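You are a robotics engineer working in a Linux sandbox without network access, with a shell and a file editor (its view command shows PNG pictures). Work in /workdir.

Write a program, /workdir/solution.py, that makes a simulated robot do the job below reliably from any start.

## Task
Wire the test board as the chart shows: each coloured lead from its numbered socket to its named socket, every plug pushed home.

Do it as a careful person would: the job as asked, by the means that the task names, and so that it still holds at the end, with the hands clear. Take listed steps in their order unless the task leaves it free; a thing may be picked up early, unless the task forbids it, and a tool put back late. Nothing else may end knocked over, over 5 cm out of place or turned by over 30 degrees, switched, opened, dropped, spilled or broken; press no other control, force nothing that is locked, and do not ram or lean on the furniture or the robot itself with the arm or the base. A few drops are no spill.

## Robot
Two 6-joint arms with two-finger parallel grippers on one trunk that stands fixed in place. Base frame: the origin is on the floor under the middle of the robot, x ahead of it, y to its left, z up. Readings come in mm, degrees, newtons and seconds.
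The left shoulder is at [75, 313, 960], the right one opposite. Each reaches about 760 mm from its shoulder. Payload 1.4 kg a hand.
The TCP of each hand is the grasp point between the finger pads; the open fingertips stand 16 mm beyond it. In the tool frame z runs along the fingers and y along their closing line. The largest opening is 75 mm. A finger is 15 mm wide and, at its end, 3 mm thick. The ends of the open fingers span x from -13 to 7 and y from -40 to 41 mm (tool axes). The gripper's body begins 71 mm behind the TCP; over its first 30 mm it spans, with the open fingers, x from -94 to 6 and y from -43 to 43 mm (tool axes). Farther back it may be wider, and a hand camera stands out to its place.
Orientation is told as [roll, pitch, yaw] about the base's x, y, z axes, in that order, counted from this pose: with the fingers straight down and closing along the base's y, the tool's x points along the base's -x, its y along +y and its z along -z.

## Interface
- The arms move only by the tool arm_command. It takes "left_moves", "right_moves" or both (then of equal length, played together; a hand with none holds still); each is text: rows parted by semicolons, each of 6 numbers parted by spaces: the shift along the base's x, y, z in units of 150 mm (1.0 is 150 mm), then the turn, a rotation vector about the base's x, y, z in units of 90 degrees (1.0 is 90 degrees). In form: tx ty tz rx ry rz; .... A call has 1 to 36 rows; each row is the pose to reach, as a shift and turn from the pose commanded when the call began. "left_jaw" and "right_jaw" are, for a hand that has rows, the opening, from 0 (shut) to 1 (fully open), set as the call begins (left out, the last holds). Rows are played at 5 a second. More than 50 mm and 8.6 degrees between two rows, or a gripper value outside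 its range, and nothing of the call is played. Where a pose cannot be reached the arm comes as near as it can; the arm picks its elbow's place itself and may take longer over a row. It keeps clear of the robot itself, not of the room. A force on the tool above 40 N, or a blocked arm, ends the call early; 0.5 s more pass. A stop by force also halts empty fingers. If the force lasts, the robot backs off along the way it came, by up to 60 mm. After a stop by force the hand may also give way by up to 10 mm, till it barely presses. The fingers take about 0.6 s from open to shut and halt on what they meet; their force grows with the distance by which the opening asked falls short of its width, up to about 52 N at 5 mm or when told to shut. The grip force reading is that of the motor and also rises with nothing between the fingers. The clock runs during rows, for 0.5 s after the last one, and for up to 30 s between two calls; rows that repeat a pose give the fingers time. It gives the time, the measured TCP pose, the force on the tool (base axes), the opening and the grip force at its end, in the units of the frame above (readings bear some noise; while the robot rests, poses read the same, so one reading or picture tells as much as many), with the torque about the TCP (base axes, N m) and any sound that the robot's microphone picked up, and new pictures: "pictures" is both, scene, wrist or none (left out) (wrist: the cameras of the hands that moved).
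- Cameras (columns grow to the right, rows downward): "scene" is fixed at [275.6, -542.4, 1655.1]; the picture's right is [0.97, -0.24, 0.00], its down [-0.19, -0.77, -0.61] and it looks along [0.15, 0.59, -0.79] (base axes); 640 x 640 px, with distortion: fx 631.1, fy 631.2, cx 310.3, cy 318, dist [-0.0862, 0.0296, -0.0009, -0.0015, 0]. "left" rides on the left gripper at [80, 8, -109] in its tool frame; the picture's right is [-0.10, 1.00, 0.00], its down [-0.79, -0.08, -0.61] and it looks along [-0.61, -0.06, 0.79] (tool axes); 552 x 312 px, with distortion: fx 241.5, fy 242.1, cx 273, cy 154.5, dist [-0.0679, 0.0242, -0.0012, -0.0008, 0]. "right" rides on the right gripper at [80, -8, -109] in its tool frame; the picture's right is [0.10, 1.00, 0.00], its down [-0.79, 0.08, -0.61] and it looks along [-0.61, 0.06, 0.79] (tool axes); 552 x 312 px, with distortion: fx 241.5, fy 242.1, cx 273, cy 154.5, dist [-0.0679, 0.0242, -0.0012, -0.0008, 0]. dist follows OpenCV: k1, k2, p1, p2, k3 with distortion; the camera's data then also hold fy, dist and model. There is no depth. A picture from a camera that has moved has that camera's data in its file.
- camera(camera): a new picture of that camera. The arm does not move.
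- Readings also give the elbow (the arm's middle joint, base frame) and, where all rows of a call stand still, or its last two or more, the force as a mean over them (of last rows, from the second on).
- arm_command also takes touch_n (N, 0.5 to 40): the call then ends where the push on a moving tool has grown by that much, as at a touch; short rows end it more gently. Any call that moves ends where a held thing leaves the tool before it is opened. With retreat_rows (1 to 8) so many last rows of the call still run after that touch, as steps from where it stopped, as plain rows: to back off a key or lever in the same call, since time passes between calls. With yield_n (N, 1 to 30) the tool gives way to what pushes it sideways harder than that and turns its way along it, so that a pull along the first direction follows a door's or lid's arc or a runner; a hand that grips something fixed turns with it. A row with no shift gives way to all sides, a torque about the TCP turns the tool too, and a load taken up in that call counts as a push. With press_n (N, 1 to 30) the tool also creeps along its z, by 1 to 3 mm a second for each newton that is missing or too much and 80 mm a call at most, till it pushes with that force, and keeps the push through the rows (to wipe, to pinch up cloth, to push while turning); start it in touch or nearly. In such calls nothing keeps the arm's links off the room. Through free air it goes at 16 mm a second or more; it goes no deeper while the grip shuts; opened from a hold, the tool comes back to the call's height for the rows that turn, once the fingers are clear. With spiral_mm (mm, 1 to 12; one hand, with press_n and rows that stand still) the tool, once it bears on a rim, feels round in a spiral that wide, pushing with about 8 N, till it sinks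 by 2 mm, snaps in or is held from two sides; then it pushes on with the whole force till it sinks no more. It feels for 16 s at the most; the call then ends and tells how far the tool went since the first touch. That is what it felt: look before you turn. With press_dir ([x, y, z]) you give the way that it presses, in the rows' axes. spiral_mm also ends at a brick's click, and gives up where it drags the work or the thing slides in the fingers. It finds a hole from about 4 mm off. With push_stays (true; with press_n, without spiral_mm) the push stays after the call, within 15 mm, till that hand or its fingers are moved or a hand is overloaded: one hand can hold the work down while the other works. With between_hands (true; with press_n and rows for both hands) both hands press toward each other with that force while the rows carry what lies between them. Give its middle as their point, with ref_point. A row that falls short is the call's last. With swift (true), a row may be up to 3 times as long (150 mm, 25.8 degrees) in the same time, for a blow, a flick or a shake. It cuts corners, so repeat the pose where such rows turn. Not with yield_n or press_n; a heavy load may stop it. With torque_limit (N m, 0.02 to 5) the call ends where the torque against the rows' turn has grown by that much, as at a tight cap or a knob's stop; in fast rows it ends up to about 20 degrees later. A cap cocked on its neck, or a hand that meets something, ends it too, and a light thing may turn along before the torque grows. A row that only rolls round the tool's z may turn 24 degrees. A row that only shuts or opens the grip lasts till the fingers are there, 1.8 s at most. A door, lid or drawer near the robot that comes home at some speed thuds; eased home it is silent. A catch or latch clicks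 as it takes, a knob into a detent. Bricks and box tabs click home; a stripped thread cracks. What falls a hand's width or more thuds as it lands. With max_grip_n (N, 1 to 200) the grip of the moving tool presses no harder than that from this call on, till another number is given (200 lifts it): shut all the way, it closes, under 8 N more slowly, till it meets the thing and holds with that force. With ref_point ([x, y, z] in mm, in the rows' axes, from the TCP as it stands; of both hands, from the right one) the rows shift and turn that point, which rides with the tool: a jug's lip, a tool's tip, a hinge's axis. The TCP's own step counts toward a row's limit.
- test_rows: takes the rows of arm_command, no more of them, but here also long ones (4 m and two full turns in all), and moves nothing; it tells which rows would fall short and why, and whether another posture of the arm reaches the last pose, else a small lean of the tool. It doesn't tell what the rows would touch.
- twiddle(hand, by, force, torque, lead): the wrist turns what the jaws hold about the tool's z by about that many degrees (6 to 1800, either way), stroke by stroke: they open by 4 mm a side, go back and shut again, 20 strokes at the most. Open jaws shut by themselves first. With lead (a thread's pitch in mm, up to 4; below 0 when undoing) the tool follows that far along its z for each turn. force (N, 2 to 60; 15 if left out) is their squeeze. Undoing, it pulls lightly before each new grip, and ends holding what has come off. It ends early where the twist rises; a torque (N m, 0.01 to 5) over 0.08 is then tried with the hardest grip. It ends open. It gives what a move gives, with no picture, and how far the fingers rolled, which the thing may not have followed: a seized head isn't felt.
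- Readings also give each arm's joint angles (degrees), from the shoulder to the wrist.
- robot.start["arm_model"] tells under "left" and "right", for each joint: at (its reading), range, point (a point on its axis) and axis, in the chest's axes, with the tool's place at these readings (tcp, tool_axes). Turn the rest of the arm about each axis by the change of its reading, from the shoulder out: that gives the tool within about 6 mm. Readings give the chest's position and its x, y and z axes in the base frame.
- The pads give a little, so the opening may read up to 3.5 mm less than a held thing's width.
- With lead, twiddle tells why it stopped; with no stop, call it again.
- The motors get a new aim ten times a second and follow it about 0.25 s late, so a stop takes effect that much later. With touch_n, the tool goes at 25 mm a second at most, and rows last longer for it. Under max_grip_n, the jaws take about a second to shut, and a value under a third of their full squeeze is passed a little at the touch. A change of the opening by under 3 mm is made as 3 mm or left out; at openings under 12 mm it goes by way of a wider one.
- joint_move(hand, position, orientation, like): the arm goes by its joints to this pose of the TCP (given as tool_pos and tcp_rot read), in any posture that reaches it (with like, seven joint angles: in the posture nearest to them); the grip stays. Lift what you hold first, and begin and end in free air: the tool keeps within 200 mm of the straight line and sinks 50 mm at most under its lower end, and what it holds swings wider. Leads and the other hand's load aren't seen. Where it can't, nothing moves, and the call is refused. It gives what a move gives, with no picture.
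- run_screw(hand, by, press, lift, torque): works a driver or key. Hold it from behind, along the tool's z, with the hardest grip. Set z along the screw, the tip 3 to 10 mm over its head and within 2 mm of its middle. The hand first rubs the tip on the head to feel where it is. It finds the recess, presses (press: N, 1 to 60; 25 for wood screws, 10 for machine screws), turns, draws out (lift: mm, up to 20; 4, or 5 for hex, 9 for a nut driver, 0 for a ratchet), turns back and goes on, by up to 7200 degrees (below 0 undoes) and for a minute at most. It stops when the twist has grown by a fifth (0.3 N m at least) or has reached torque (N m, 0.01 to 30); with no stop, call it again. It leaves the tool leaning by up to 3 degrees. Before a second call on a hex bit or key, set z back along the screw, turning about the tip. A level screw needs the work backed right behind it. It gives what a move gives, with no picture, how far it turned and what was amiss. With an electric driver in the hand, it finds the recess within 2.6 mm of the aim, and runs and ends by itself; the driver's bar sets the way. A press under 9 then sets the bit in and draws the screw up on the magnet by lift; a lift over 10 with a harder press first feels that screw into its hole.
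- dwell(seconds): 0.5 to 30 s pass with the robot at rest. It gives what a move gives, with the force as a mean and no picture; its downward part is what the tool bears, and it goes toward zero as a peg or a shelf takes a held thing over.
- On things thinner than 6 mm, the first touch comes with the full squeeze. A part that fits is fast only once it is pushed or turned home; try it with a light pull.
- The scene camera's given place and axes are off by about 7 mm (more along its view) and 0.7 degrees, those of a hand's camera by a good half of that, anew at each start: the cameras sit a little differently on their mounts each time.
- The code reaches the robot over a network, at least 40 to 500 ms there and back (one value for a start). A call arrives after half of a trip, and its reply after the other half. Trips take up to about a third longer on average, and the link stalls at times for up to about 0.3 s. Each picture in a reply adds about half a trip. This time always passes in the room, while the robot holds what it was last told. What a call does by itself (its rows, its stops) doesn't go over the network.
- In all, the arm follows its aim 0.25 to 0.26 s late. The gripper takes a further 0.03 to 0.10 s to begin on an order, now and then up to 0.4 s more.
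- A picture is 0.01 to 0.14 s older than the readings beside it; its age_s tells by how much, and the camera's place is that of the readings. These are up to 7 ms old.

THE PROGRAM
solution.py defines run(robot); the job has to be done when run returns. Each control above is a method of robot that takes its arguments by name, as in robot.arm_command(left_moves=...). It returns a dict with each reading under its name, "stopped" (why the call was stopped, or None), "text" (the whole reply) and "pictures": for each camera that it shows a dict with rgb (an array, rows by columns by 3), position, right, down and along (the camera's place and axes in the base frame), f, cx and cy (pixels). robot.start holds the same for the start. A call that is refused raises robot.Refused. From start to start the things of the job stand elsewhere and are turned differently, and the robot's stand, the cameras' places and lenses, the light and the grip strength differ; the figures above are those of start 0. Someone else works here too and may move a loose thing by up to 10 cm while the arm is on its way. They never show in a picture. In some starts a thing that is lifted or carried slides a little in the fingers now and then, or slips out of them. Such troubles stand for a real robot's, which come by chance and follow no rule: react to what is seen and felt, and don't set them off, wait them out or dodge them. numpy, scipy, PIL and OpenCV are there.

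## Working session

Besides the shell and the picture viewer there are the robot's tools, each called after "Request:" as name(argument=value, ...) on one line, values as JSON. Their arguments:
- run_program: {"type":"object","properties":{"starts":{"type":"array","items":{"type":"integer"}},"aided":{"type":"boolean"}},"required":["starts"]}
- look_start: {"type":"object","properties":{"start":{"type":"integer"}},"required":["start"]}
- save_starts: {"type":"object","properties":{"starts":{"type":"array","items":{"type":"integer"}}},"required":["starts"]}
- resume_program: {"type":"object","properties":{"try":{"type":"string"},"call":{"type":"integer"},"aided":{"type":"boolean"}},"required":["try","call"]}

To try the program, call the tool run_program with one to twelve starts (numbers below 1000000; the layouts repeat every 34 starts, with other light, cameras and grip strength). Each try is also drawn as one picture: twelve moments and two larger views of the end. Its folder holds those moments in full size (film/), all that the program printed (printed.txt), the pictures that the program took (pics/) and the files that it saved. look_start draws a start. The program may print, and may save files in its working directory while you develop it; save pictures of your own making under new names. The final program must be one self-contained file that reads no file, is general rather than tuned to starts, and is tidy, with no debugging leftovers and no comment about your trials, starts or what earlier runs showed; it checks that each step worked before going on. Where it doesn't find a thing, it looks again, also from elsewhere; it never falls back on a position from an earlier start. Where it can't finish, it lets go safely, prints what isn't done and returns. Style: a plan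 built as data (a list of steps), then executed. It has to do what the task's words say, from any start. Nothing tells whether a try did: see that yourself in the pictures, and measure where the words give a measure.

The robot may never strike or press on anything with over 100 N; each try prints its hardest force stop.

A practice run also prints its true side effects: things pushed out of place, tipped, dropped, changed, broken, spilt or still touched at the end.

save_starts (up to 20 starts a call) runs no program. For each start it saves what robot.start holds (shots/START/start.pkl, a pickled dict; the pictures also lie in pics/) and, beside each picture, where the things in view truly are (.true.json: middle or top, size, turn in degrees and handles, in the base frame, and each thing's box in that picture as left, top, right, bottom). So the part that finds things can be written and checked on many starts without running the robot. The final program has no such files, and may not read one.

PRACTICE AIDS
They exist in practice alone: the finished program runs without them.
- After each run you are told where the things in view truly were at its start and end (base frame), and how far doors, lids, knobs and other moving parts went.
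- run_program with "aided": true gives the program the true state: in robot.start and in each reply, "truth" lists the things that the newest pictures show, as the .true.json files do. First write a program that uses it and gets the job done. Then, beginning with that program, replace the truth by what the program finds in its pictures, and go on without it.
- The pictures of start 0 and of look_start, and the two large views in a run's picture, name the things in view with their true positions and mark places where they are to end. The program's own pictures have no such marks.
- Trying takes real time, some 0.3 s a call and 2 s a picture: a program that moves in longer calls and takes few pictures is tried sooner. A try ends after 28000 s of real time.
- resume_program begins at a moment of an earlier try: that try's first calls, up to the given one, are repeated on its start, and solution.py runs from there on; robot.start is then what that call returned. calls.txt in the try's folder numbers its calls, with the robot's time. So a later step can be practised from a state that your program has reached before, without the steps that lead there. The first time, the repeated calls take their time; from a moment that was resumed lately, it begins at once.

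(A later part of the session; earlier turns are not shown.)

View /workdir/v/z.png

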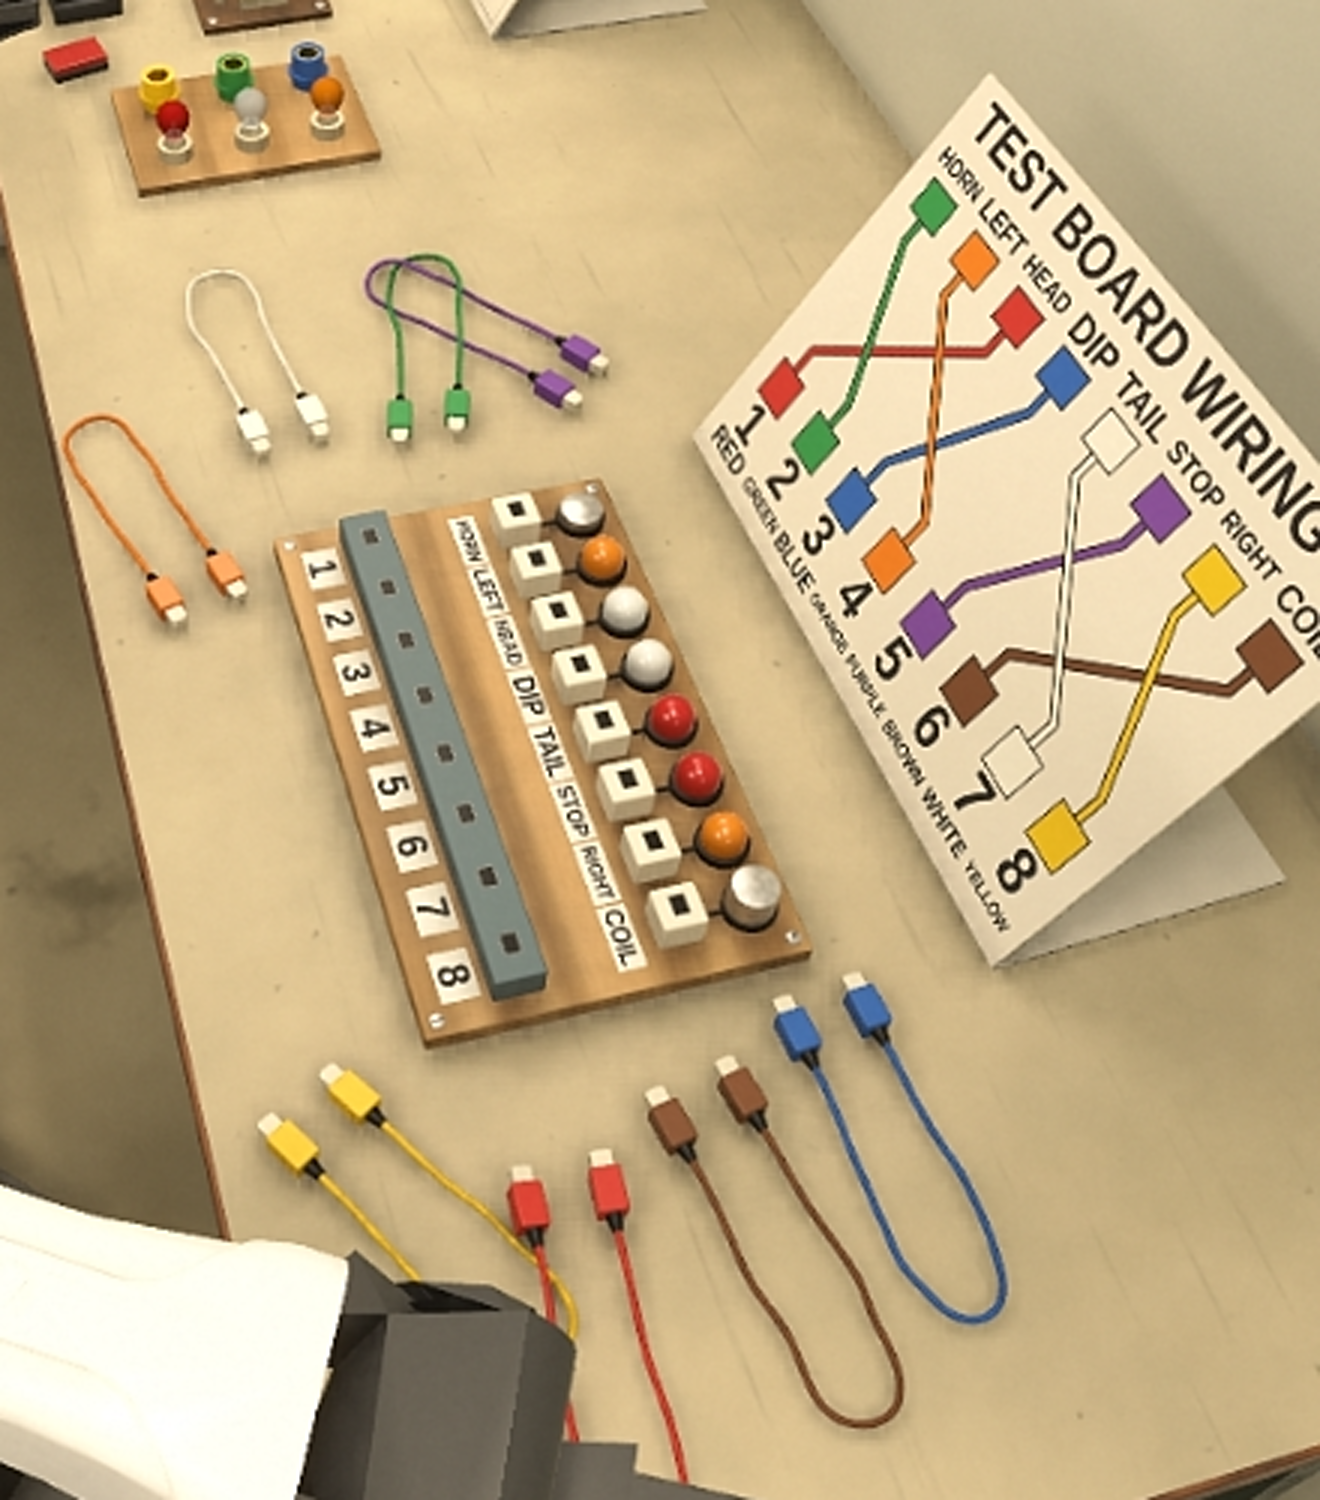

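View /workdir/v/g0.png

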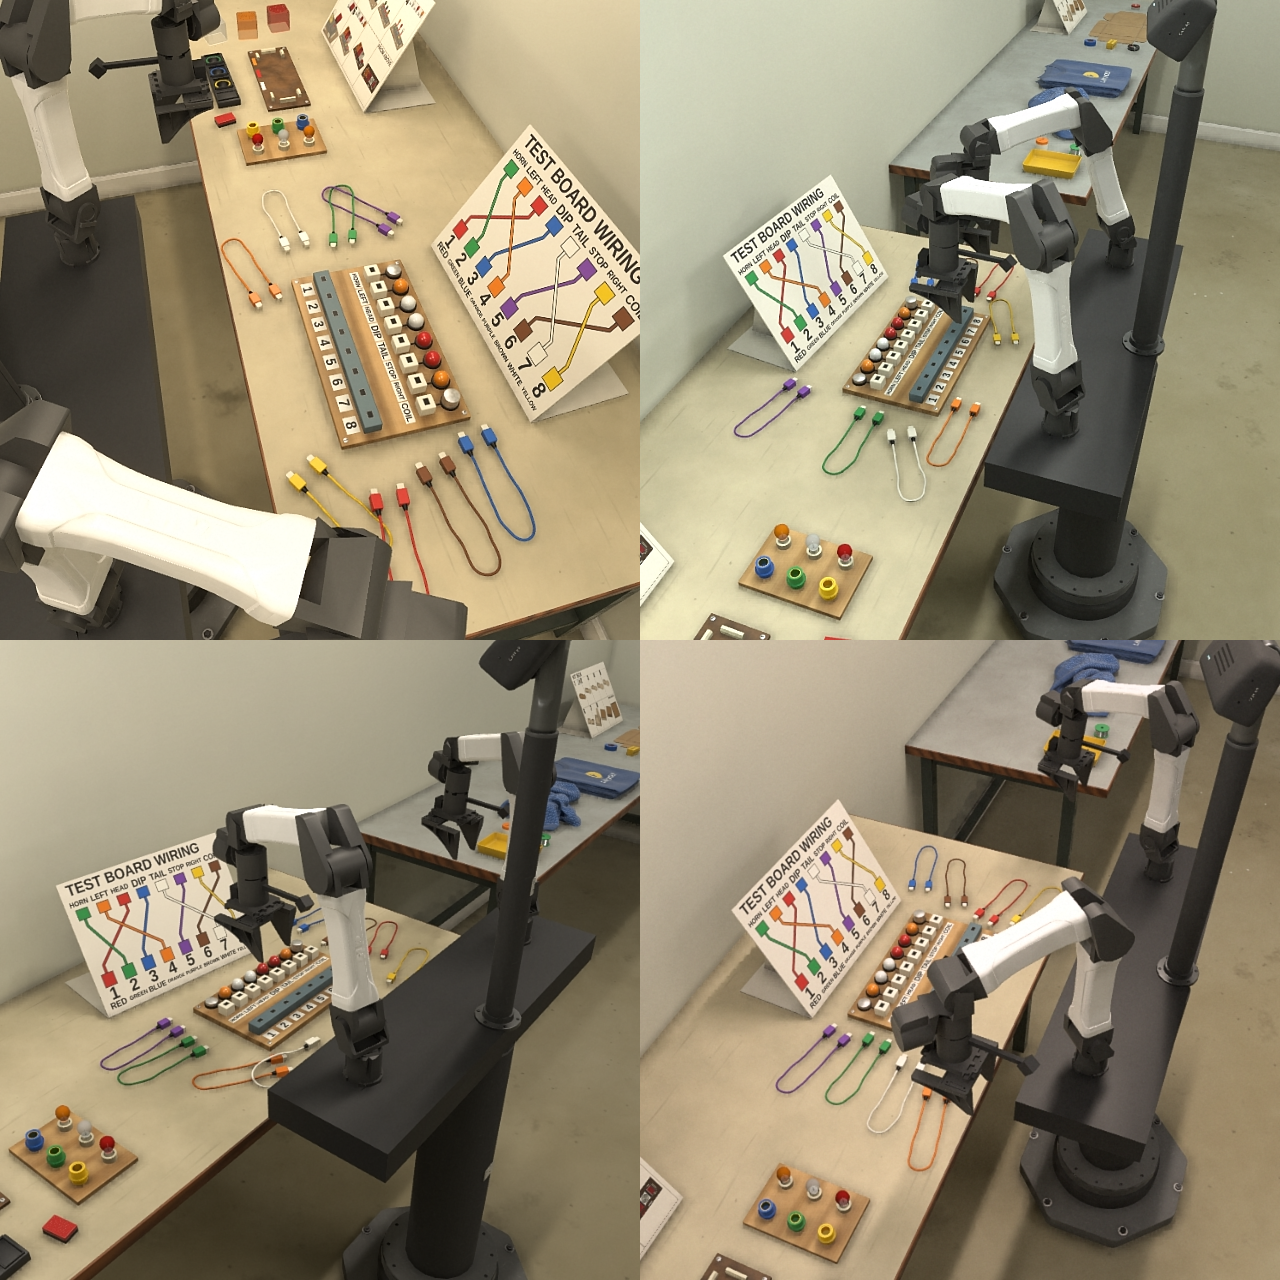

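View /workdir/v/g1.png

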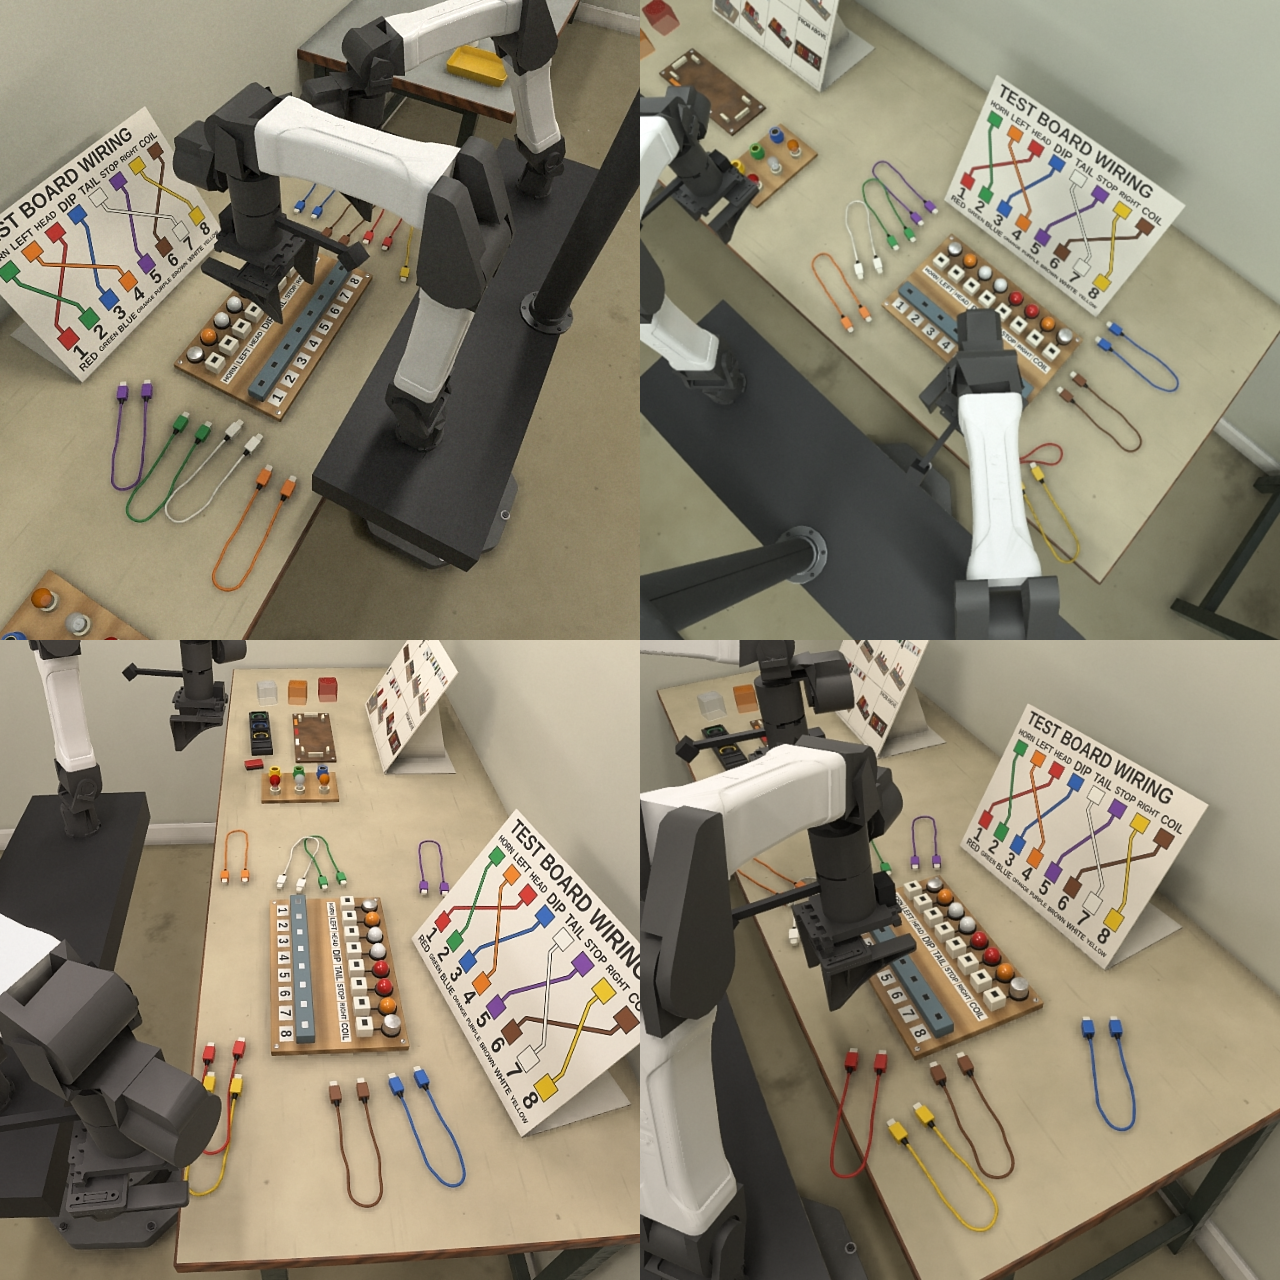

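View /workdir/v/g2.png

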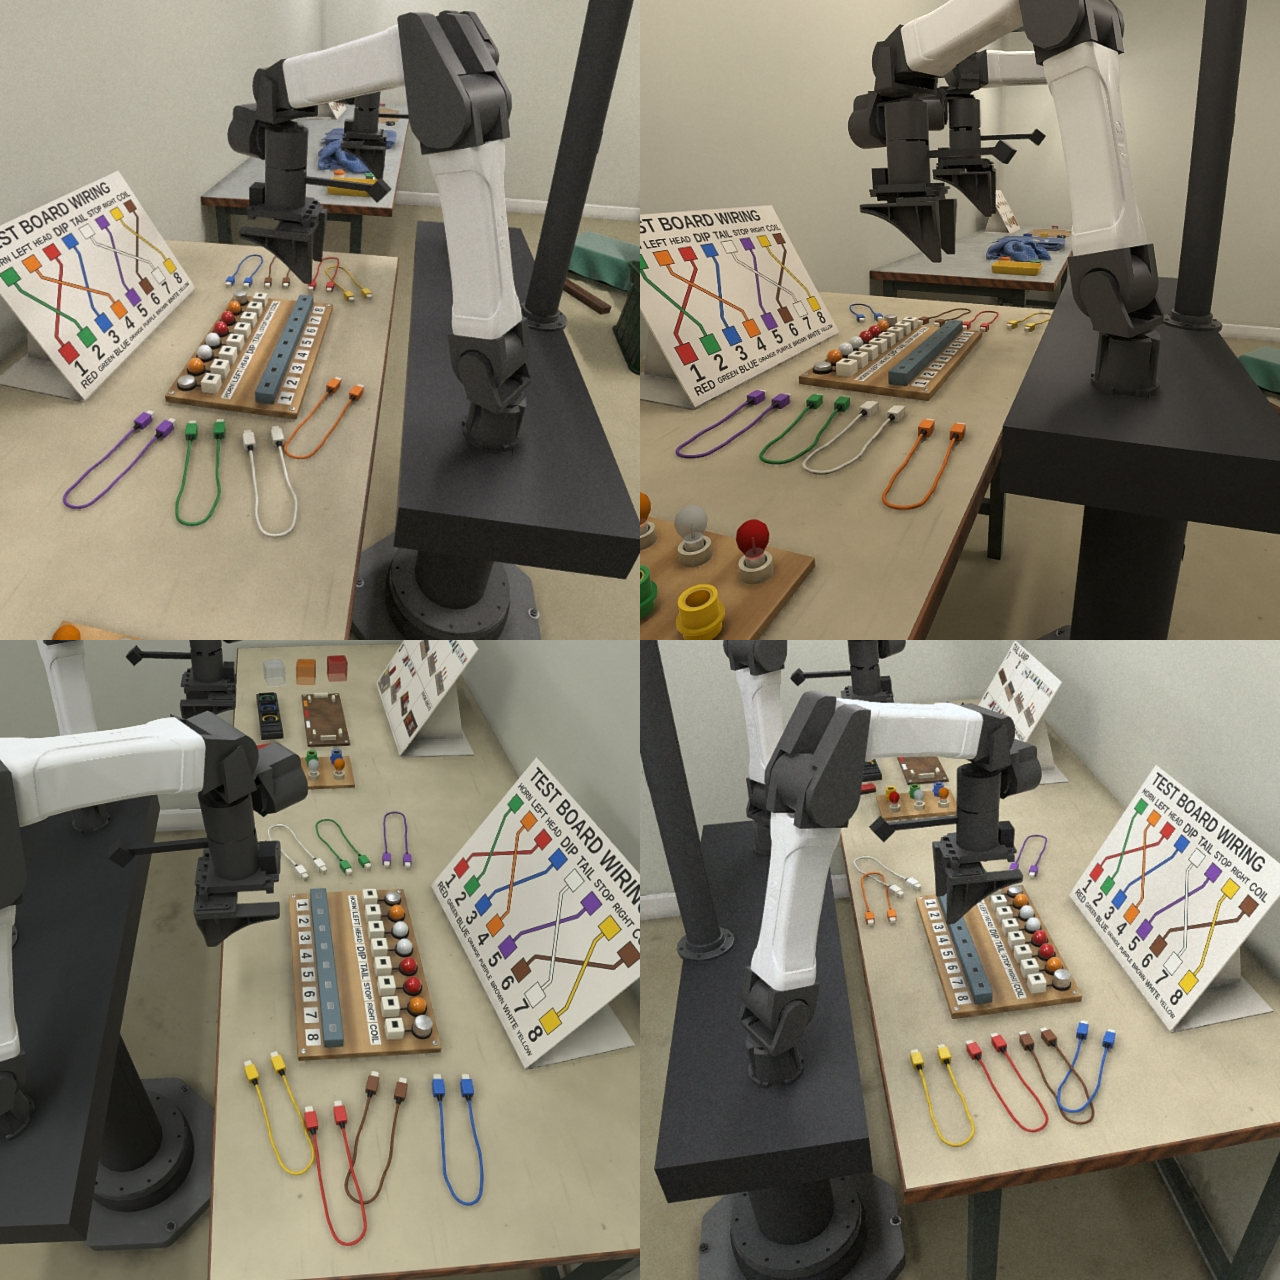

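```bash
cd /workdir && python3 -c "
import json,pickle,numpy as np
for i in range(36):
    d=pickle.load(open(f'shots/{i}/start.pkl','rb'))
    th={}
    for c in ['scene','left','right']:
        t=json.load(open(f'shots/{i}/pics/000_{c}.true.json'))['things']
        for x in t: th[(x['name'],tuple(x['centre']))]=x
    s=d['pictures']['scene']
    print(i,'cam',s['position'],s['f'],s['rgb'].shape,'chest',d['chest position'],d['chest axes'][0],'L',d['left_tool_pos'],'R',d['right_tool_pos'],d['pictures']['left']['f'],d['pictures']['left']['rgb'].shape)
    print('    ',' '.join(f\"{k[0].split()[0]}:{int(k[1][0])},{int(k[1][1])},{int(k[1][2])}/{int(x['yaw'])}\" for k,x in th.items() if 'plug' in k[0]), set(k[0] for k in th if 'plug' not in k[0] and 'lead' not in k[0]))
"
```

```text
0 cam [ 275.6 -542.4 1655.1] 631.1 (640, 640, 3) chest [-0.0, 0.3, 960.0] [1.0, 0.0, 0.0] L [239.2, 489.1, 970.0] R [278.3, -433.7, 968.2] 241.5 (312, 552, 3)
     red:450,-218,749/-4 red:492,-220,747/-6 green:532,328,747/164 green:572,329,747/162 blue:618,-162,747/4 blue:660,-159,747/5 orange:349,213,747/-165 orange:389,224,747/-165 purple:642,331,747/-147 purple:671,360,747/-147 set()
1 cam [-102.1 1362.6 1877.2] 800.0 (640, 640, 3) chest [-0.3, 0.0, 960.1] [1.0, 0.0, 0.0] L [299.4, 147.5, 970.2] R [322.3, -88.2, 970.5] 241.5 (312, 552, 3)
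     red:350,-208,747/-5 red:392,-211,747/-5 green:436,293,747/179 green:478,292,747/179 blue:514,-206,747/15 blue:555,-196,747/15 orange:257,199,747/179 orange:299,198,747/179 purple:619,273,747/165 purple:659,262,747/165 set()
2 cam [-520.7 1208.3 1748.3] 800.0 (640, 640, 3) chest [0.0, 0.0, 960.0] [1.0, 0.0, 0.0] L [335.5, 208.2, 970.4] R [279.0, -435.4, 968.5] 241.5 (312, 552, 3)
     red:351,-217,747/21 red:390,-202,747/21 green:430,335,747/168 green:471,326,747/168 blue:582,-194,747/-4 blue:624,-197,747/-4 orange:260,279,747/146 orange:295,255,747/146 purple:514,316,747/177 purple:556,313,747/177 set()
3 cam [ -49.7 1230.7 2075.2] 800.0 (640, 640, 3) chest [0.0, -0.1, 960.0] [1.0, 0.0004, 0.0] L [209.9, 511.9, 970.2] R [298.5, -402.2, 970.4] 241.5 (312, 552, 3)
     red:404,-112,747/-12 red:445,-121,747/-12 green:480,337,747/174 green:522,333,747/174 blue:602,-169,747/16 blue:642,-157,747/16 orange:311,399,747/-169 orange:352,407,747/-169 purple:568,354,747/166 purple:608,344,747/166 set()
4 cam [  29.3  694.  1617.3] 575.7 (640, 640, 3) chest [0.0, 0.0, 959.9] [1.0, 0.0004, 0.0] L [270.4, 290.0, 1032.0] R [273.3, 3.4, 970.7] 241.5 (312, 552, 3)
     red:287,-117,747/4 red:329,-114,747/4 green:373,421,747/-178 green:415,425,747/-176 blue:459,-127,747/4 blue:501,-124,747/4 orange:204,434,747/-176 orange:246,437,747/-176 purple:504,404,747/-146 purple:538,428,747/-147 set()
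5 cam [ 167.4 -116.6 1810.4] 541.8 (640, 640, 3) chest [-0.2, -0.0, 960.1] [1.0, 0.0004, 0.0] L [235.6, 490.5, 971.0] R [267.8, -58.5, 970.2] 241.5 (312, 552, 3)
     red:284,-95,747/-18 red:324,-108,747/-18 green:494,322,747/162 green:533,308,747/163 blue:616,-158,747/3 blue:658,-156,747/3 orange:298,264,747/164 orange:339,253,747/164 purple:571,323,747/172 purple:613,320,747/174 set()
6 cam [ 447.5 -706.9 1542.4] 596.2 (640, 640, 3) chest [0.1, 0.1, 960.1] [1.0, 0.0, 0.0] L [252.7, 469.0, 968.5] R [267.7, -454.2, 969.5] 241.5 (312, 552, 3)
     red:327,-167,747/-8 red:374,-159,747/-12 green:533,246,747/-172 green:572,259,747/-168 blue:613,-237,747/15 blue:654,-226,747/15 orange:331,275,747/-179 orange:373,275,747/-179 purple:739,224,747/172 purple:781,218,747/172 set()
7 cam [ 168.1 -562.  1484.4] 632.8 (640, 640, 3) chest [0.0, 0.1, 960.1] [1.0, 0.0, 0.0] L [307.3, 248.8, 991.4] R [266.7, -62.8, 970.5] 241.5 (312, 552, 3)
     red:292,-33,747/-32 red:328,-55,747/-32 green:472,365,747/173 green:513,360,747/173 blue:628,-139,747/-27 blue:665,-158,747/-27 orange:311,364,747/-159 orange:352,379,747/-157 purple:572,353,747/156 purple:611,336,747/156 set()
8 cam [ 174.4  800.5 1289.2] 530.9 (640, 640, 3) chest [0.0, -0.1, 959.9] [1.0, 0.0004, 0.0] L [317.6, 107.1, 970.2] R [260.9, -464.8, 968.9] 241.5 (312, 552, 3)
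     red:346,-259,747/2 red:387,-258,747/1 green:432,242,747/-164 green:472,254,747/-164 blue:536,-247,747/3 blue:578,-245,747/3 orange:240,113,747/163 orange:280,101,747/163 purple:514,257,747/166 purple:555,246,747/166 set()
9 cam [  92.7  856.7 1059.2] 540.1 (640, 640, 3) chest [0.0, 0.1, 960.1] [1.0, 0.0004, 0.0] L [305.0, 135.4, 970.6] R [301.2, -144.0, 1014.8] 241.5 (312, 552, 3)
     red:332,-272,747/0 red:374,-273,747/0 green:434,203,747/-173 green:476,208,747/-173 blue:586,-280,747/36 blue:620,-255,747/36 orange:253,238,747/-178 orange:295,239,747/-178 purple:522,223,747/-180 purple:564,223,747/-180 set()
10 cam [ 414.6 -646.4 1527.8] 596.4 (640, 640, 3) chest [-0.1, -0.0, 960.1] [1.0, 0.0, 0.0] L [249.0, 473.6, 968.4] R [322.1, -88.0, 970.7] 241.5 (312, 552, 3)
     red:437,-272,747/7 red:479,-266,747/6 green:541,269,747/-161 green:580,283,747/-161 blue:626,-233,747/-4 blue:668,-237,747/-4 orange:335,278,747/-170 orange:377,285,747/-170 purple:627,287,747/172 purple:668,281,747/172 set()
11 cam [ 147.5 -995.  1534. ] 745.1 (640, 640, 3) chest [-0.1, 0.0, 959.8] [1.0, 0.0004, 0.0] L [238.0, 486.3, 1000.9] R [313.4, -118.4, 970.2] 241.5 (312, 552, 3)
     red:341,-204,747/11 red:382,-196,747/11 green:437,297,747/-175 green:479,300,747/-175 blue:518,-195,747/-27 blue:552,-222,747/-32 orange:227,191,747/180 orange:269,191,747/179 purple:547,319,747/153 purple:584,299,747/153 set()
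12 cam [ -59.6 1178.8 2135.2] 800.0 (640, 640, 3) chest [0.1, 0.0, 960.0] [1.0, 0.0004, 0.0] L [221.0, 501.0, 1016.9] R [291.9, -415.2, 968.0] 241.5 (312, 552, 3)
     red:436,-156,747/10 red:477,-149,747/10 green:539,358,747/-174 green:580,363,747/-174 blue:666,-114,747/23 blue:705,-98,747/23 orange:351,311,747/165 orange:391,300,747/165 purple:634,392,747/-174 purple:676,397,747/-174 set()
13 cam [  59.6 1089.7 1641.7] 778.4 (640, 640, 3) chest [-0.1, -0.0, 960.1] [1.0, 0.0, 0.0] L [298.9, 149.8, 970.2] R [280.9, -431.8, 1018.5] 241.5 (312, 552, 3)
     red:398,-221,747/11 red:439,-213,747/11 green:468,302,747/-180 green:510,302,747/-180 blue:504,-244,747/0 blue:546,-244,747/0 orange:287,227,747/-179 orange:329,228,747/-179 purple:632,320,747/148 purple:667,297,747/148 set()
14 cam [ 267.1  882.2 1411. ] 481.0 (640, 640, 3) chest [0.1, -0.2, 959.8] [1.0, 0.0, 0.0] L [304.7, 250.1, 970.0] R [304.9, -386.3, 992.0] 241.5 (312, 552, 3)
     red:348,12,747/23 red:387,28,747/23 green:531,418,747/-173 green:573,423,747/-173 blue:607,-124,747/-4 blue:649,-126,747/-3 orange:339,407,747/157 orange:378,391,747/157 purple:620,387,747/-176 purple:662,390,747/-176 set()
15 cam [ 227.  -742.  1377.7] 680.0 (640, 640, 3) chest [0.2, -0.0, 960.1] [1.0, 0.0004, 0.0] L [255.4, 464.4, 1011.9] R [312.4, -121.7, 970.3] 241.5 (312, 552, 3)
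     red:287,-153,747/14 red:327,-143,747/14 green:480,231,747/-168 green:521,237,747/-166 blue:611,-202,747/-22 blue:650,-218,747/-22 orange:286,229,747/161 orange:325,215,747/161 purple:594,284,747/-159 purple:633,299,747/-159 set()
16 cam [ 260.1  506.5 1686.6] 619.0 (640, 640, 3) chest [0.0, 0.1, 959.9] [1.0, 0.0004, 0.0] L [271.9, 449.3, 969.4] R [250.0, -476.0, 1023.4] 241.5 (312, 552, 3)
     red:401,-304,747/-11 red:442,-312,747/-11 green:490,225,747/-177 green:526,238,747/-177 blue:634,-273,747/-7 blue:675,-278,747/-7 orange:307,139,747/-178 orange:349,140,747/-178 purple:572,196,747/-165 purple:613,208,747/-165 set()
17 cam [ -46.1 -719.2 1378.7] 526.7 (640, 640, 3) chest [-0.1, -0.2, 959.9] [1.0, 0.0, 0.0] L [317.8, 97.3, 970.6] R [292.7, -160.0, 1030.3] 241.5 (312, 552, 3)
     red:299,-193,747/-17 red:339,-205,747/-17 green:468,232,747/178 green:510,230,747/178 blue:549,-336,747/2 blue:591,-334,747/2 orange:301,216,747/171 orange:342,209,747/171 purple:558,244,747/-179 purple:600,245,747/-179 set()
18 cam [   88.1 -1236.6  1285.9] 789.6 (640, 640, 3) chest [0.1, -0.1, 959.9] [1.0, 0.0, 0.0] L [322.3, 91.9, 970.2] R [366.4, -201.5, 970.4] 241.5 (312, 552, 3)
     red:385,-295,747/-14 red:426,-306,747/-14 green:489,204,747/-173 green:531,209,747/-173 blue:595,-328,747/27 blue:633,-308,747/27 orange:315,225,747/172 orange:357,219,747/172 purple:577,195,747/172 purple:619,189,747/172 set()
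19 cam [ 274.4  663.1 1622.9] 588.7 (640, 640, 3) chest [-0.2, -0.0, 960.0] [1.0, 0.0, 0.0] L [230.4, 491.8, 1028.8] R [318.4, -102.8, 970.6] 241.5 (312, 552, 3)
     red:371,-161,747/-4 red:391,-167,747/6 green:441,310,747/172 green:483,304,747/172 blue:537,-162,747/14 blue:577,-151,747/14 orange:267,286,747/176 orange:309,283,747/176 purple:549,326,747/146 purple:584,302,747/146 set()
20 cam [ 246.6  680.4 1589.4] 598.1 (640, 640, 3) chest [-0.0, 0.1, 960.0] [1.0, 0.0004, 0.0] L [238.0, 485.3, 969.1] R [279.4, -433.5, 969.8] 241.5 (312, 552, 3)
     red:451,-178,747/0 red:493,-178,747/0 green:544,298,747/-176 green:586,301,747/-176 blue:636,-185,747/16 blue:676,-174,747/16 orange:352,255,747/-175 orange:394,258,747/-175 purple:689,289,747/169 purple:730,281,747/169 set()
21 cam [-635.6 1133.4 1750.2] 800.0 (640, 640, 3) chest [0.2, 0.3, 960.1] [1.0, 0.0004, 0.0] L [323.6, 226.4, 1015.3] R [268.2, -57.5, 970.0] 241.5 (312, 552, 3)
     red:281,-87,747/-14 red:322,-97,747/-14 green:484,377,747/146 green:504,345,747/142 blue:576,-227,747/14 blue:617,-216,747/15 orange:310,347,747/-176 orange:352,350,747/-176 purple:577,310,747/-178 purple:602,326,747/174 set()
22 cam [ 358.  -576.8 1598. ] 597.3 (640, 640, 3) chest [-0.1, -0.1, 959.9] [1.0, 0.0, 0.0] L [258.3, 464.1, 969.2] R [319.6, -95.5, 970.8] 241.5 (312, 552, 3)
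     red:328,-111,747/-4 red:370,-114,747/-4 green:526,241,747/-171 green:568,248,747/-171 blue:608,-223,747/-7 blue:650,-228,747/-7 orange:335,185,747/-174 orange:376,190,747/-174 purple:675,264,747/-176 purple:717,267,747/-176 set()
23 cam [ 348.4 -747.4 1490.2] 588.2 (640, 640, 3) chest [0.0, -0.0, 960.0] [1.0, 0.0, 0.0] L [270.7, 451.2, 968.7] R [252.0, -473.8, 1008.3] 241.5 (312, 552, 3)
     red:388,-319,747/4 red:430,-316,747/4 green:486,240,747/170 green:527,233,747/170 blue:583,-268,747/9 blue:624,-262,747/9 orange:308,156,747/178 orange:350,155,747/178 purple:605,214,747/175 purple:647,210,747/175 set()
24 cam [  -6.5  974.7 1186.5] 600.2 (640, 640, 3) chest [0.1, 0.0, 960.2] [1.0, 0.0004, 0.0] L [264.1, 293.2, 970.0] R [271.9, -24.2, 970.5] 241.5 (312, 552, 3)
     red:352,-94,747/8 red:388,-97,747/2 green:428,383,747/-163 green:468,395,747/-163 blue:522,-102,747/15 blue:563,-91,747/15 orange:251,328,747/-174 orange:293,333,747/-174 purple:544,402,747/-160 purple:583,416,747/-160 set()
25 cam [ 303.9  916.1 1135.7] 800.0 (640, 640, 3) chest [0.0, -0.0, 959.9] [1.0, 0.0004, 0.0] L [254.3, 470.7, 996.6] R [267.6, -455.0, 968.6] 241.5 (312, 552, 3)
     red:446,-241,747/-24 red:482,-266,747/-20 green:523,284,747/-170 green:564,287,747/-173 blue:608,-246,747/-4 blue:650,-250,747/-4 orange:344,223,747/174 orange:386,219,747/174 purple:673,270,747/153 purple:710,250,747/153 set()
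26 cam [-727.3 1127.5 1722.2] 800.0 (640, 640, 3) chest [-0.0, 0.1, 960.3] [1.0, 0.0004, 0.0] L [325.4, 284.6, 970.5] R [272.1, -21.8, 996.7] 241.5 (312, 552, 3)
     red:240,25,747/-9 red:282,19,747/-9 green:440,404,747/178 green:481,403,747/178 blue:516,-122,747/-8 blue:554,-139,747/-15 orange:258,412,747/176 orange:299,408,747/176 purple:585,378,747/-163 purple:625,391,747/-163 set()
27 cam [ 242.1 -537.6 1666.8] 591.1 (640, 640, 3) chest [0.1, 0.1, 960.0] [1.0, 0.0004, 0.0] L [295.4, 263.2, 970.1] R [292.1, -410.4, 968.9] 241.5 (312, 552, 3)
     red:331,-34,747/-12 red:372,-43,747/-12 green:533,368,747/-169 green:574,376,747/-169 blue:648,-133,747/-3 blue:690,-135,747/-3 orange:337,297,747/172 orange:379,291,747/172 purple:692,313,747/-177 purple:734,315,747/-177 set()
28 cam [  31.  -564.4 1944. ] 768.2 (640, 640, 3) chest [0.1, -0.1, 960.2] [1.0, 0.0004, 0.0] L [321.0, 230.0, 970.1] R [270.5, -46.3, 970.2] 241.5 (312, 552, 3)
     red:399,-167,747/4 red:435,-179,747/2 green:477,363,747/154 green:519,349,747/154 blue:565,-155,747/-12 blue:606,-164,747/-12 orange:285,382,747/-173 orange:327,387,747/-173 purple:572,335,747/-160 purple:611,349,747/-161 set()
29 cam [ 360.2  783.4 1488.1] 471.5 (640, 640, 3) chest [-0.0, 0.1, 959.9] [1.0, 0.0, 0.0] L [330.0, 277.6, 1019.7] R [299.4, -398.5, 967.5] 241.5 (312, 552, 3)
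     red:341,-153,747/-14 red:382,-163,747/-14 green:433,347,747/174 green:472,343,747/179 blue:564,-100,747/-26 blue:603,-118,747/-26 orange:238,331,747/-163 orange:278,343,747/-163 purple:539,358,747/-151 purple:558,386,747/-159 set()
30 cam [  42.   447.4 2110.2] 685.2 (640, 640, 3) chest [-0.1, -0.1, 960.3] [1.0, 0.0, 0.0] L [331.6, 331.5, 970.3] R [273.0, -10.5, 970.8] 241.5 (312, 552, 3)
     red:248,-17,747/-17 red:288,-30,747/-17 green:424,346,747/178 green:466,345,747/178 blue:520,-114,747/1 blue:554,-123,747/5 orange:232,383,747/169 orange:273,379,747/173 purple:503,391,747/-171 purple:544,397,747/-171 set()
31 cam [-129.1 -351.3 1659.5] 594.7 (640, 640, 3) chest [0.1, -0.2, 960.1] [1.0, 0.0004, 0.0] L [324.7, 222.3, 970.4] R [295.3, -403.0, 966.9] 241.5 (312, 552, 3)
     red:335,-108,747/-7 red:377,-114,747/-7 green:431,384,747/163 green:471,372,747/162 blue:575,-105,747/-1 blue:618,-106,747/-1 orange:249,269,747/156 orange:287,251,747/155 purple:608,325,747/-160 purple:648,339,747/-160 set()
32 cam [-452.3 1303.8 1744.7] 800.0 (640, 640, 3) chest [-0.1, 0.0, 960.1] [1.0, 0.0004, 0.0] L [348.9, 187.4, 970.4] R [318.9, -101.8, 970.5] 241.5 (312, 552, 3)
     red:337,-220,747/13 red:378,-215,747/14 green:433,315,747/-178 green:475,316,747/-178 blue:555,-206,747/-6 blue:596,-210,747/-6 orange:247,219,747/155 orange:285,202,747/155 purple:526,350,747/167 purple:567,340,747/167 set()
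33 cam [ -25.4 1015.1 1604.6] 800.0 (640, 640, 3) chest [0.1, -0.1, 960.0] [1.0, 0.0004, 0.0] L [304.1, 140.7, 970.1] R [312.9, -121.6, 970.4] 241.5 (312, 552, 3)
     red:387,-275,747/19 red:427,-261,747/19 green:486,257,747/-171 green:528,263,747/-172 blue:562,-267,747/19 blue:602,-253,747/20 orange:373,328,747/-176 orange:415,331,747/-176 purple:567,257,747/169 purple:608,249,747/169 set()
34 cam [-105.9 1063.  2150.4] 800.0 (640, 640, 3) chest [0.0, 0.2, 959.9] [1.0, 0.0, 0.0] L [238.8, 486.9, 1006.4] R [278.7, -433.7, 968.0] 241.5 (312, 552, 3)
     red:450,-218,749/-4 red:492,-220,747/-6 green:532,328,747/164 green:572,329,747/162 blue:618,-162,747/4 blue:660,-159,747/5 orange:349,213,747/-165 orange:389,224,747/-165 purple:642,331,747/-147 purple:671,360,747/-147 set()
35 cam [ 142.2 -838.6 1127.5] 788.0 (640, 640, 3) chest [-0.1, 0.1, 960.0] [1.0, 0.0004, 0.0] L [349.2, 184.6, 970.1] R [269.3, -44.9, 970.6] 241.5 (312, 552, 3)
     red:351,-208,747/-5 red:392,-211,747/-5 green:436,293,747/179 green:478,292,747/179 blue:514,-206,747/15 blue:555,-195,747/15 orange:257,199,747/179 orange:299,198,747/179 purple:619,273,747/165 purple:659,262,747/165 set()
```

```bash
cd /workdir && cat > lib0.py <<'EOF'
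import numpy as np, time, json, pickle, os
from scipy.spatial.transform import Rotation as Rot
R0=np.diag([-1.,1.,-1.])
def rpy2R(r): return Rot.from_euler('xyz',r,degrees=True).as_matrix()@R0
def R2rpy(R): return Rot.from_matrix(R@R0.T).as_euler('xyz',degrees=True)
def rz(a): return Rot.from_euler('z',a,degrees=True).as_matrix()
def ry(a): return Rot.from_euler('y',a,degrees=True).as_matrix()
def rx(a): return Rot.from_euler('x',a,degrees=True).as_matrix()
class B:
    def __init__(s,robot):
        s.r=robot; s.st=dict(robot.start); s.n=0
    def upd(s,d):
        s.st.update(d); return d
    def pose(s,h): return np.array(s.st[h+'_tool_pos']),rpy2R(s.st[h+'_tcp_rot'])
    def rows(s,dp,rv,step=40,astep=7,hold=0):
        n=int(max(1,np.ceil(np.linalg.norm(dp)/step),np.ceil(np.degrees(np.linalg.norm(rv))/astep)))
        fr=[(i+1)/n for i in range(n)]+[1]*hold
        return '; '.join(' '.join('%.5f'%v for v in np.r_[dp*f/150,rv*f/(np.pi/2)]) for f in fr)
    def rel(s,h,dp,rv=(0,0,0),jaw=None,step=40,astep=7,hold=0,**kw):
        a={h+'_moves':s.rows(np.array(dp,float),np.array(rv,float),step,astep,hold)}
        if jaw is not None: a[h+'_jaw']=jaw
        t=time.time()
        d=s.upd(s.r.arm_command(**a,**kw))
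        print(h,'t',d['t'],'pos',d[h+'_tool_pos'],'rot',d[h+'_tcp_rot'],'F',d[h+'_contact_force'],'w',d[h+'_gripper_width'],'q',d[h+'_joint angles'],'stop',d['stopped'],'real %.1f'%(time.time()-t))
        return d
    def go(s,h,p,R,**kw):
        p0,Ra=s.pose(h)
        return s.rel(h,np.array(p)-p0,Rot.from_matrix(R@Ra.T).as_rotvec(),**kw)
    def pic(s,c,name=None):
        d=s.upd(s.r.camera(camera=c))
        if name: pickle.dump(dict(s.st,pictures=d['pictures']),open(name+'.pkl','wb'))
        return d['pictures'][c]
EOF
cat lib0.py > solution.py; cat >> solution.py <<'EOF'
def run(robot):
    b=B(robot)
    print(os.getcwd(),os.listdir('.'))
    print(robot.start.keys())
    h='right'
    D=ry(37.7)@R0   # camera straight down
    for k,(p,R) in enumerate([((380,-200,950),ry(20)@R0),((430,-50,900),ry(20)@R0),((450,50,850),ry(15)@R0),((440,50,820),R0),((470,-210,800),R0),((470,-190,790),rz(-90)@R0),((420,-50,850),ry(-50)@R0)]):
        if k==5: b.go(h,(470,-190,850),R0)
        d=b.go(h,p,R); 
        print('err',np.array(p)-b.pose(h)[0])
        t=time.time(); b.pic(h,f'a{k}'); print('pic',time.time()-t)
        if k in(0,3,6): b.pic('scene',f's{k}')
    print(d['text'])
    print(d.keys())
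    print(b.st.get('truth'))
    print(robot.test_rows(right_moves='2 3 0 0 0 0; 1 1 0 0 0 0'))
EOF
```

```text
(no output)
```

Request:
run_program(starts=[0], aided=true)

```text
start 0: the program ran to its end; ended at 26 s after 19 calls; force stops 0; side effects: none; picture: runs/003_start0/film.png
truly, at the start (base frame, mm): red lead middle [463.0, -318.0, 744.0]; red plug middle [450.0, -218.0, 749.0], turned -4.0 degrees; red plug middle [492.0, -220.0, 747.0], turned -6.0 degrees; green lead middle [576.0, 424.0, 745.0]; green plug middle [532.0, 328.0, 747.0], turned 164.0 degrees; green plug middle [572.0, 329.0, 747.0], turned 162.0 degrees; blue lead middle [646.0, -258.0, 743.0]; blue plug middle [618.0, -162.0, 747.0], turned 4.0 degrees; blue plug middle [660.0, -159.0, 747.0], turned 5.0 degrees; orange lead middle [344.0, 314.0, 743.0]; orange plug middle [349.0, 213.0, 747.0], turned -165.0 degrees; orange plug middle [389.0, 224.0, 747.0], turned -165.0 degrees; purple lead middle [598.0, 425.0, 744.0]; purple plug middle [642.0, 331.0, 747.0], turned -147.0 degrees; purple plug middle [671.0, 360.0, 747.0], turned -147.0 degrees; brown lead middle [572.0, -289.0, 743.0]
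truly, at the end (base frame, mm): red lead middle [463.0, -318.0, 744.0]; red plug middle [450.0, -218.0, 749.0], turned -4.0 degrees; red plug middle [492.0, -220.0, 747.0], turned -6.0 degrees; green lead middle [576.0, 424.0, 745.0]; green plug middle [532.0, 328.0, 747.0], turned 164.0 degrees; green plug middle [572.0, 329.0, 747.0], turned 162.0 degrees; blue lead middle [646.0, -258.0, 743.0]; blue plug middle [618.0, -162.0, 747.0], turned 4.0 degrees; blue plug middle [660.0, -159.0, 747.0], turned 5.0 degrees; orange lead middle [344.0, 314.0, 743.0]; orange plug middle [349.0, 213.0, 747.0], turned -165.0 degrees; orange plug middle [389.0, 224.0, 747.0], turned -165.0 degrees; purple lead middle [598.0, 425.0, 744.0]; purple plug middle [642.0, 331.0, 747.0], turned -147.0 degrees; purple plug middle [671.0, 360.0, 747.0], turned -147.0 degrees; brown lead middle [572.0, -289.0, 743.0]
'red lead', 'centre': [463.0, -318.0, 744.0], 'corners': [[443.0, -384.0, 743.0], [473.0, -385.0, 742.0], [490.0, -239.0, 747.0], [449.0, -238.0, 749.0]], 'top_z': 750.0}, {'name': 'red plug', 'centre': [450.0, -218.0, 749.0], 'size': [16.0, 14.0, 43.0], 'yaw': -4.0, 'tilt': 88, 'foot_top_z': [740.0, 758.0]}, {'name': 'red plug', 'centre': [492.0, -220.0, 747.0], 'size': [16.0, 14.0, 43.0], 'yaw': -6.0, 'tilt': 90, 'foot_top_z': [740.0, 754.0]}, {'name': 'green lead', 'centre': [576.0, 424.0, 745.0], 'corners': [[537.0, 347.0, 747.0], [578.0, 347.0, 748.0], [608.0, 482.0, 744.0], [578.0, 489.0, 742.0]], 'top_z': 748.0}, {'name': 'green plug', 'centre': [532.0, 328.0, 747.0], 'size': [16.0, 14.0, 43.0], 'yaw': 164.0, 'tilt': 90, 'foot_top_z': [740.0, 754.0]}, {'name': 'green plug', 'centre': [572.0, 329.0, 747.0], 'size': [16.0, 14.0, 43.0], 'yaw': 162.0, 'tilt': 88, 'foot_top_z':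 [740.0, 755.0]}, {'name': 'blue lead', 'centre': [646.0, -258.0, 743.0], 'corners': [[619.0, -181.0, 747.0], [639.0, -324.0, 742.0], [664.0, -321.0, 742.0], [661.0, -178.0, 747.0]], 'top_z': 747.0}, {'name': 'blue plug', 'centre': [618.0, -162.0, 747.0], 'size': [16.0, 14.0, 43.0], 'yaw': 4.0, 'tilt': 90, 'foot_top_z': [740.0, 754.0]}, {'name': 'blue plug', 'centre': [660.0, -159.0, 747.0], 'size': [16.0, 14.0, 43.0], 'yaw': 5.0, 'tilt': 90, 'foot_top_z': [740.0, 754.0]}, {'name': 'orange lead', 'centre': [344.0, 314.0, 743.0], 'corners': [[313.0, 375.0, 742.0], [344.0, 232.0, 747.0], [384.0, 243.0, 747.0], [341.0, 384.0, 742.0]], 'top_z': 747.0}, {'name': 'orange plug', 'centre': [349.0, 213.0, 747.0], 'size': [16.0, 14.0, 43.0], 'yaw': -165.0, 'tilt': 90, 'foot_top_z': [740.0, 754.0]}, {'name': 'orange plug', 'centre': [389.0, 224.0, 747.0], 'size': [16.0, 14.0, 43.0], 'yaw': -165.0, 'tilt': 90, 'foot_top_z': [740.0, 754.0]}, {'name': 'purple lead', 'centre': [598.0, 425.0, 744.0], 'corners': [[545.0, 465.0, 743.0], [632.0, 347.0, 747.0], [661.0, 376.0, 747.0], [570.0, 487.0, 746.0]], 'top_z': 747.0}, {'name': 'purple plug', 'centre': [642.0, 331.0, 747.0], 'size': [16.0, 14.0, 43.0], 'yaw': -147.0, 'tilt': 90, 'foot_top_z': [740.0, 754.0]}, {'name': 'purple plug', 'centre': [671.0, 360.0, 747.0], 'size': [16.0, 14.0, 43.0], 'yaw': -147.0, 'tilt': 90, 'foot_top_z': [740.0, 754.0]}, {'name': 'brown lead', 'centre': [572.0, -289.0, 743.0], 'corners': [[539.0, -214.0, 747.0], [565.0, -355.0, 742.0], [594.0, -354.0, 742.0], [580.0, -207.0, 747.0]], 'top_z': 747.0}], 'pictures': {}}
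```

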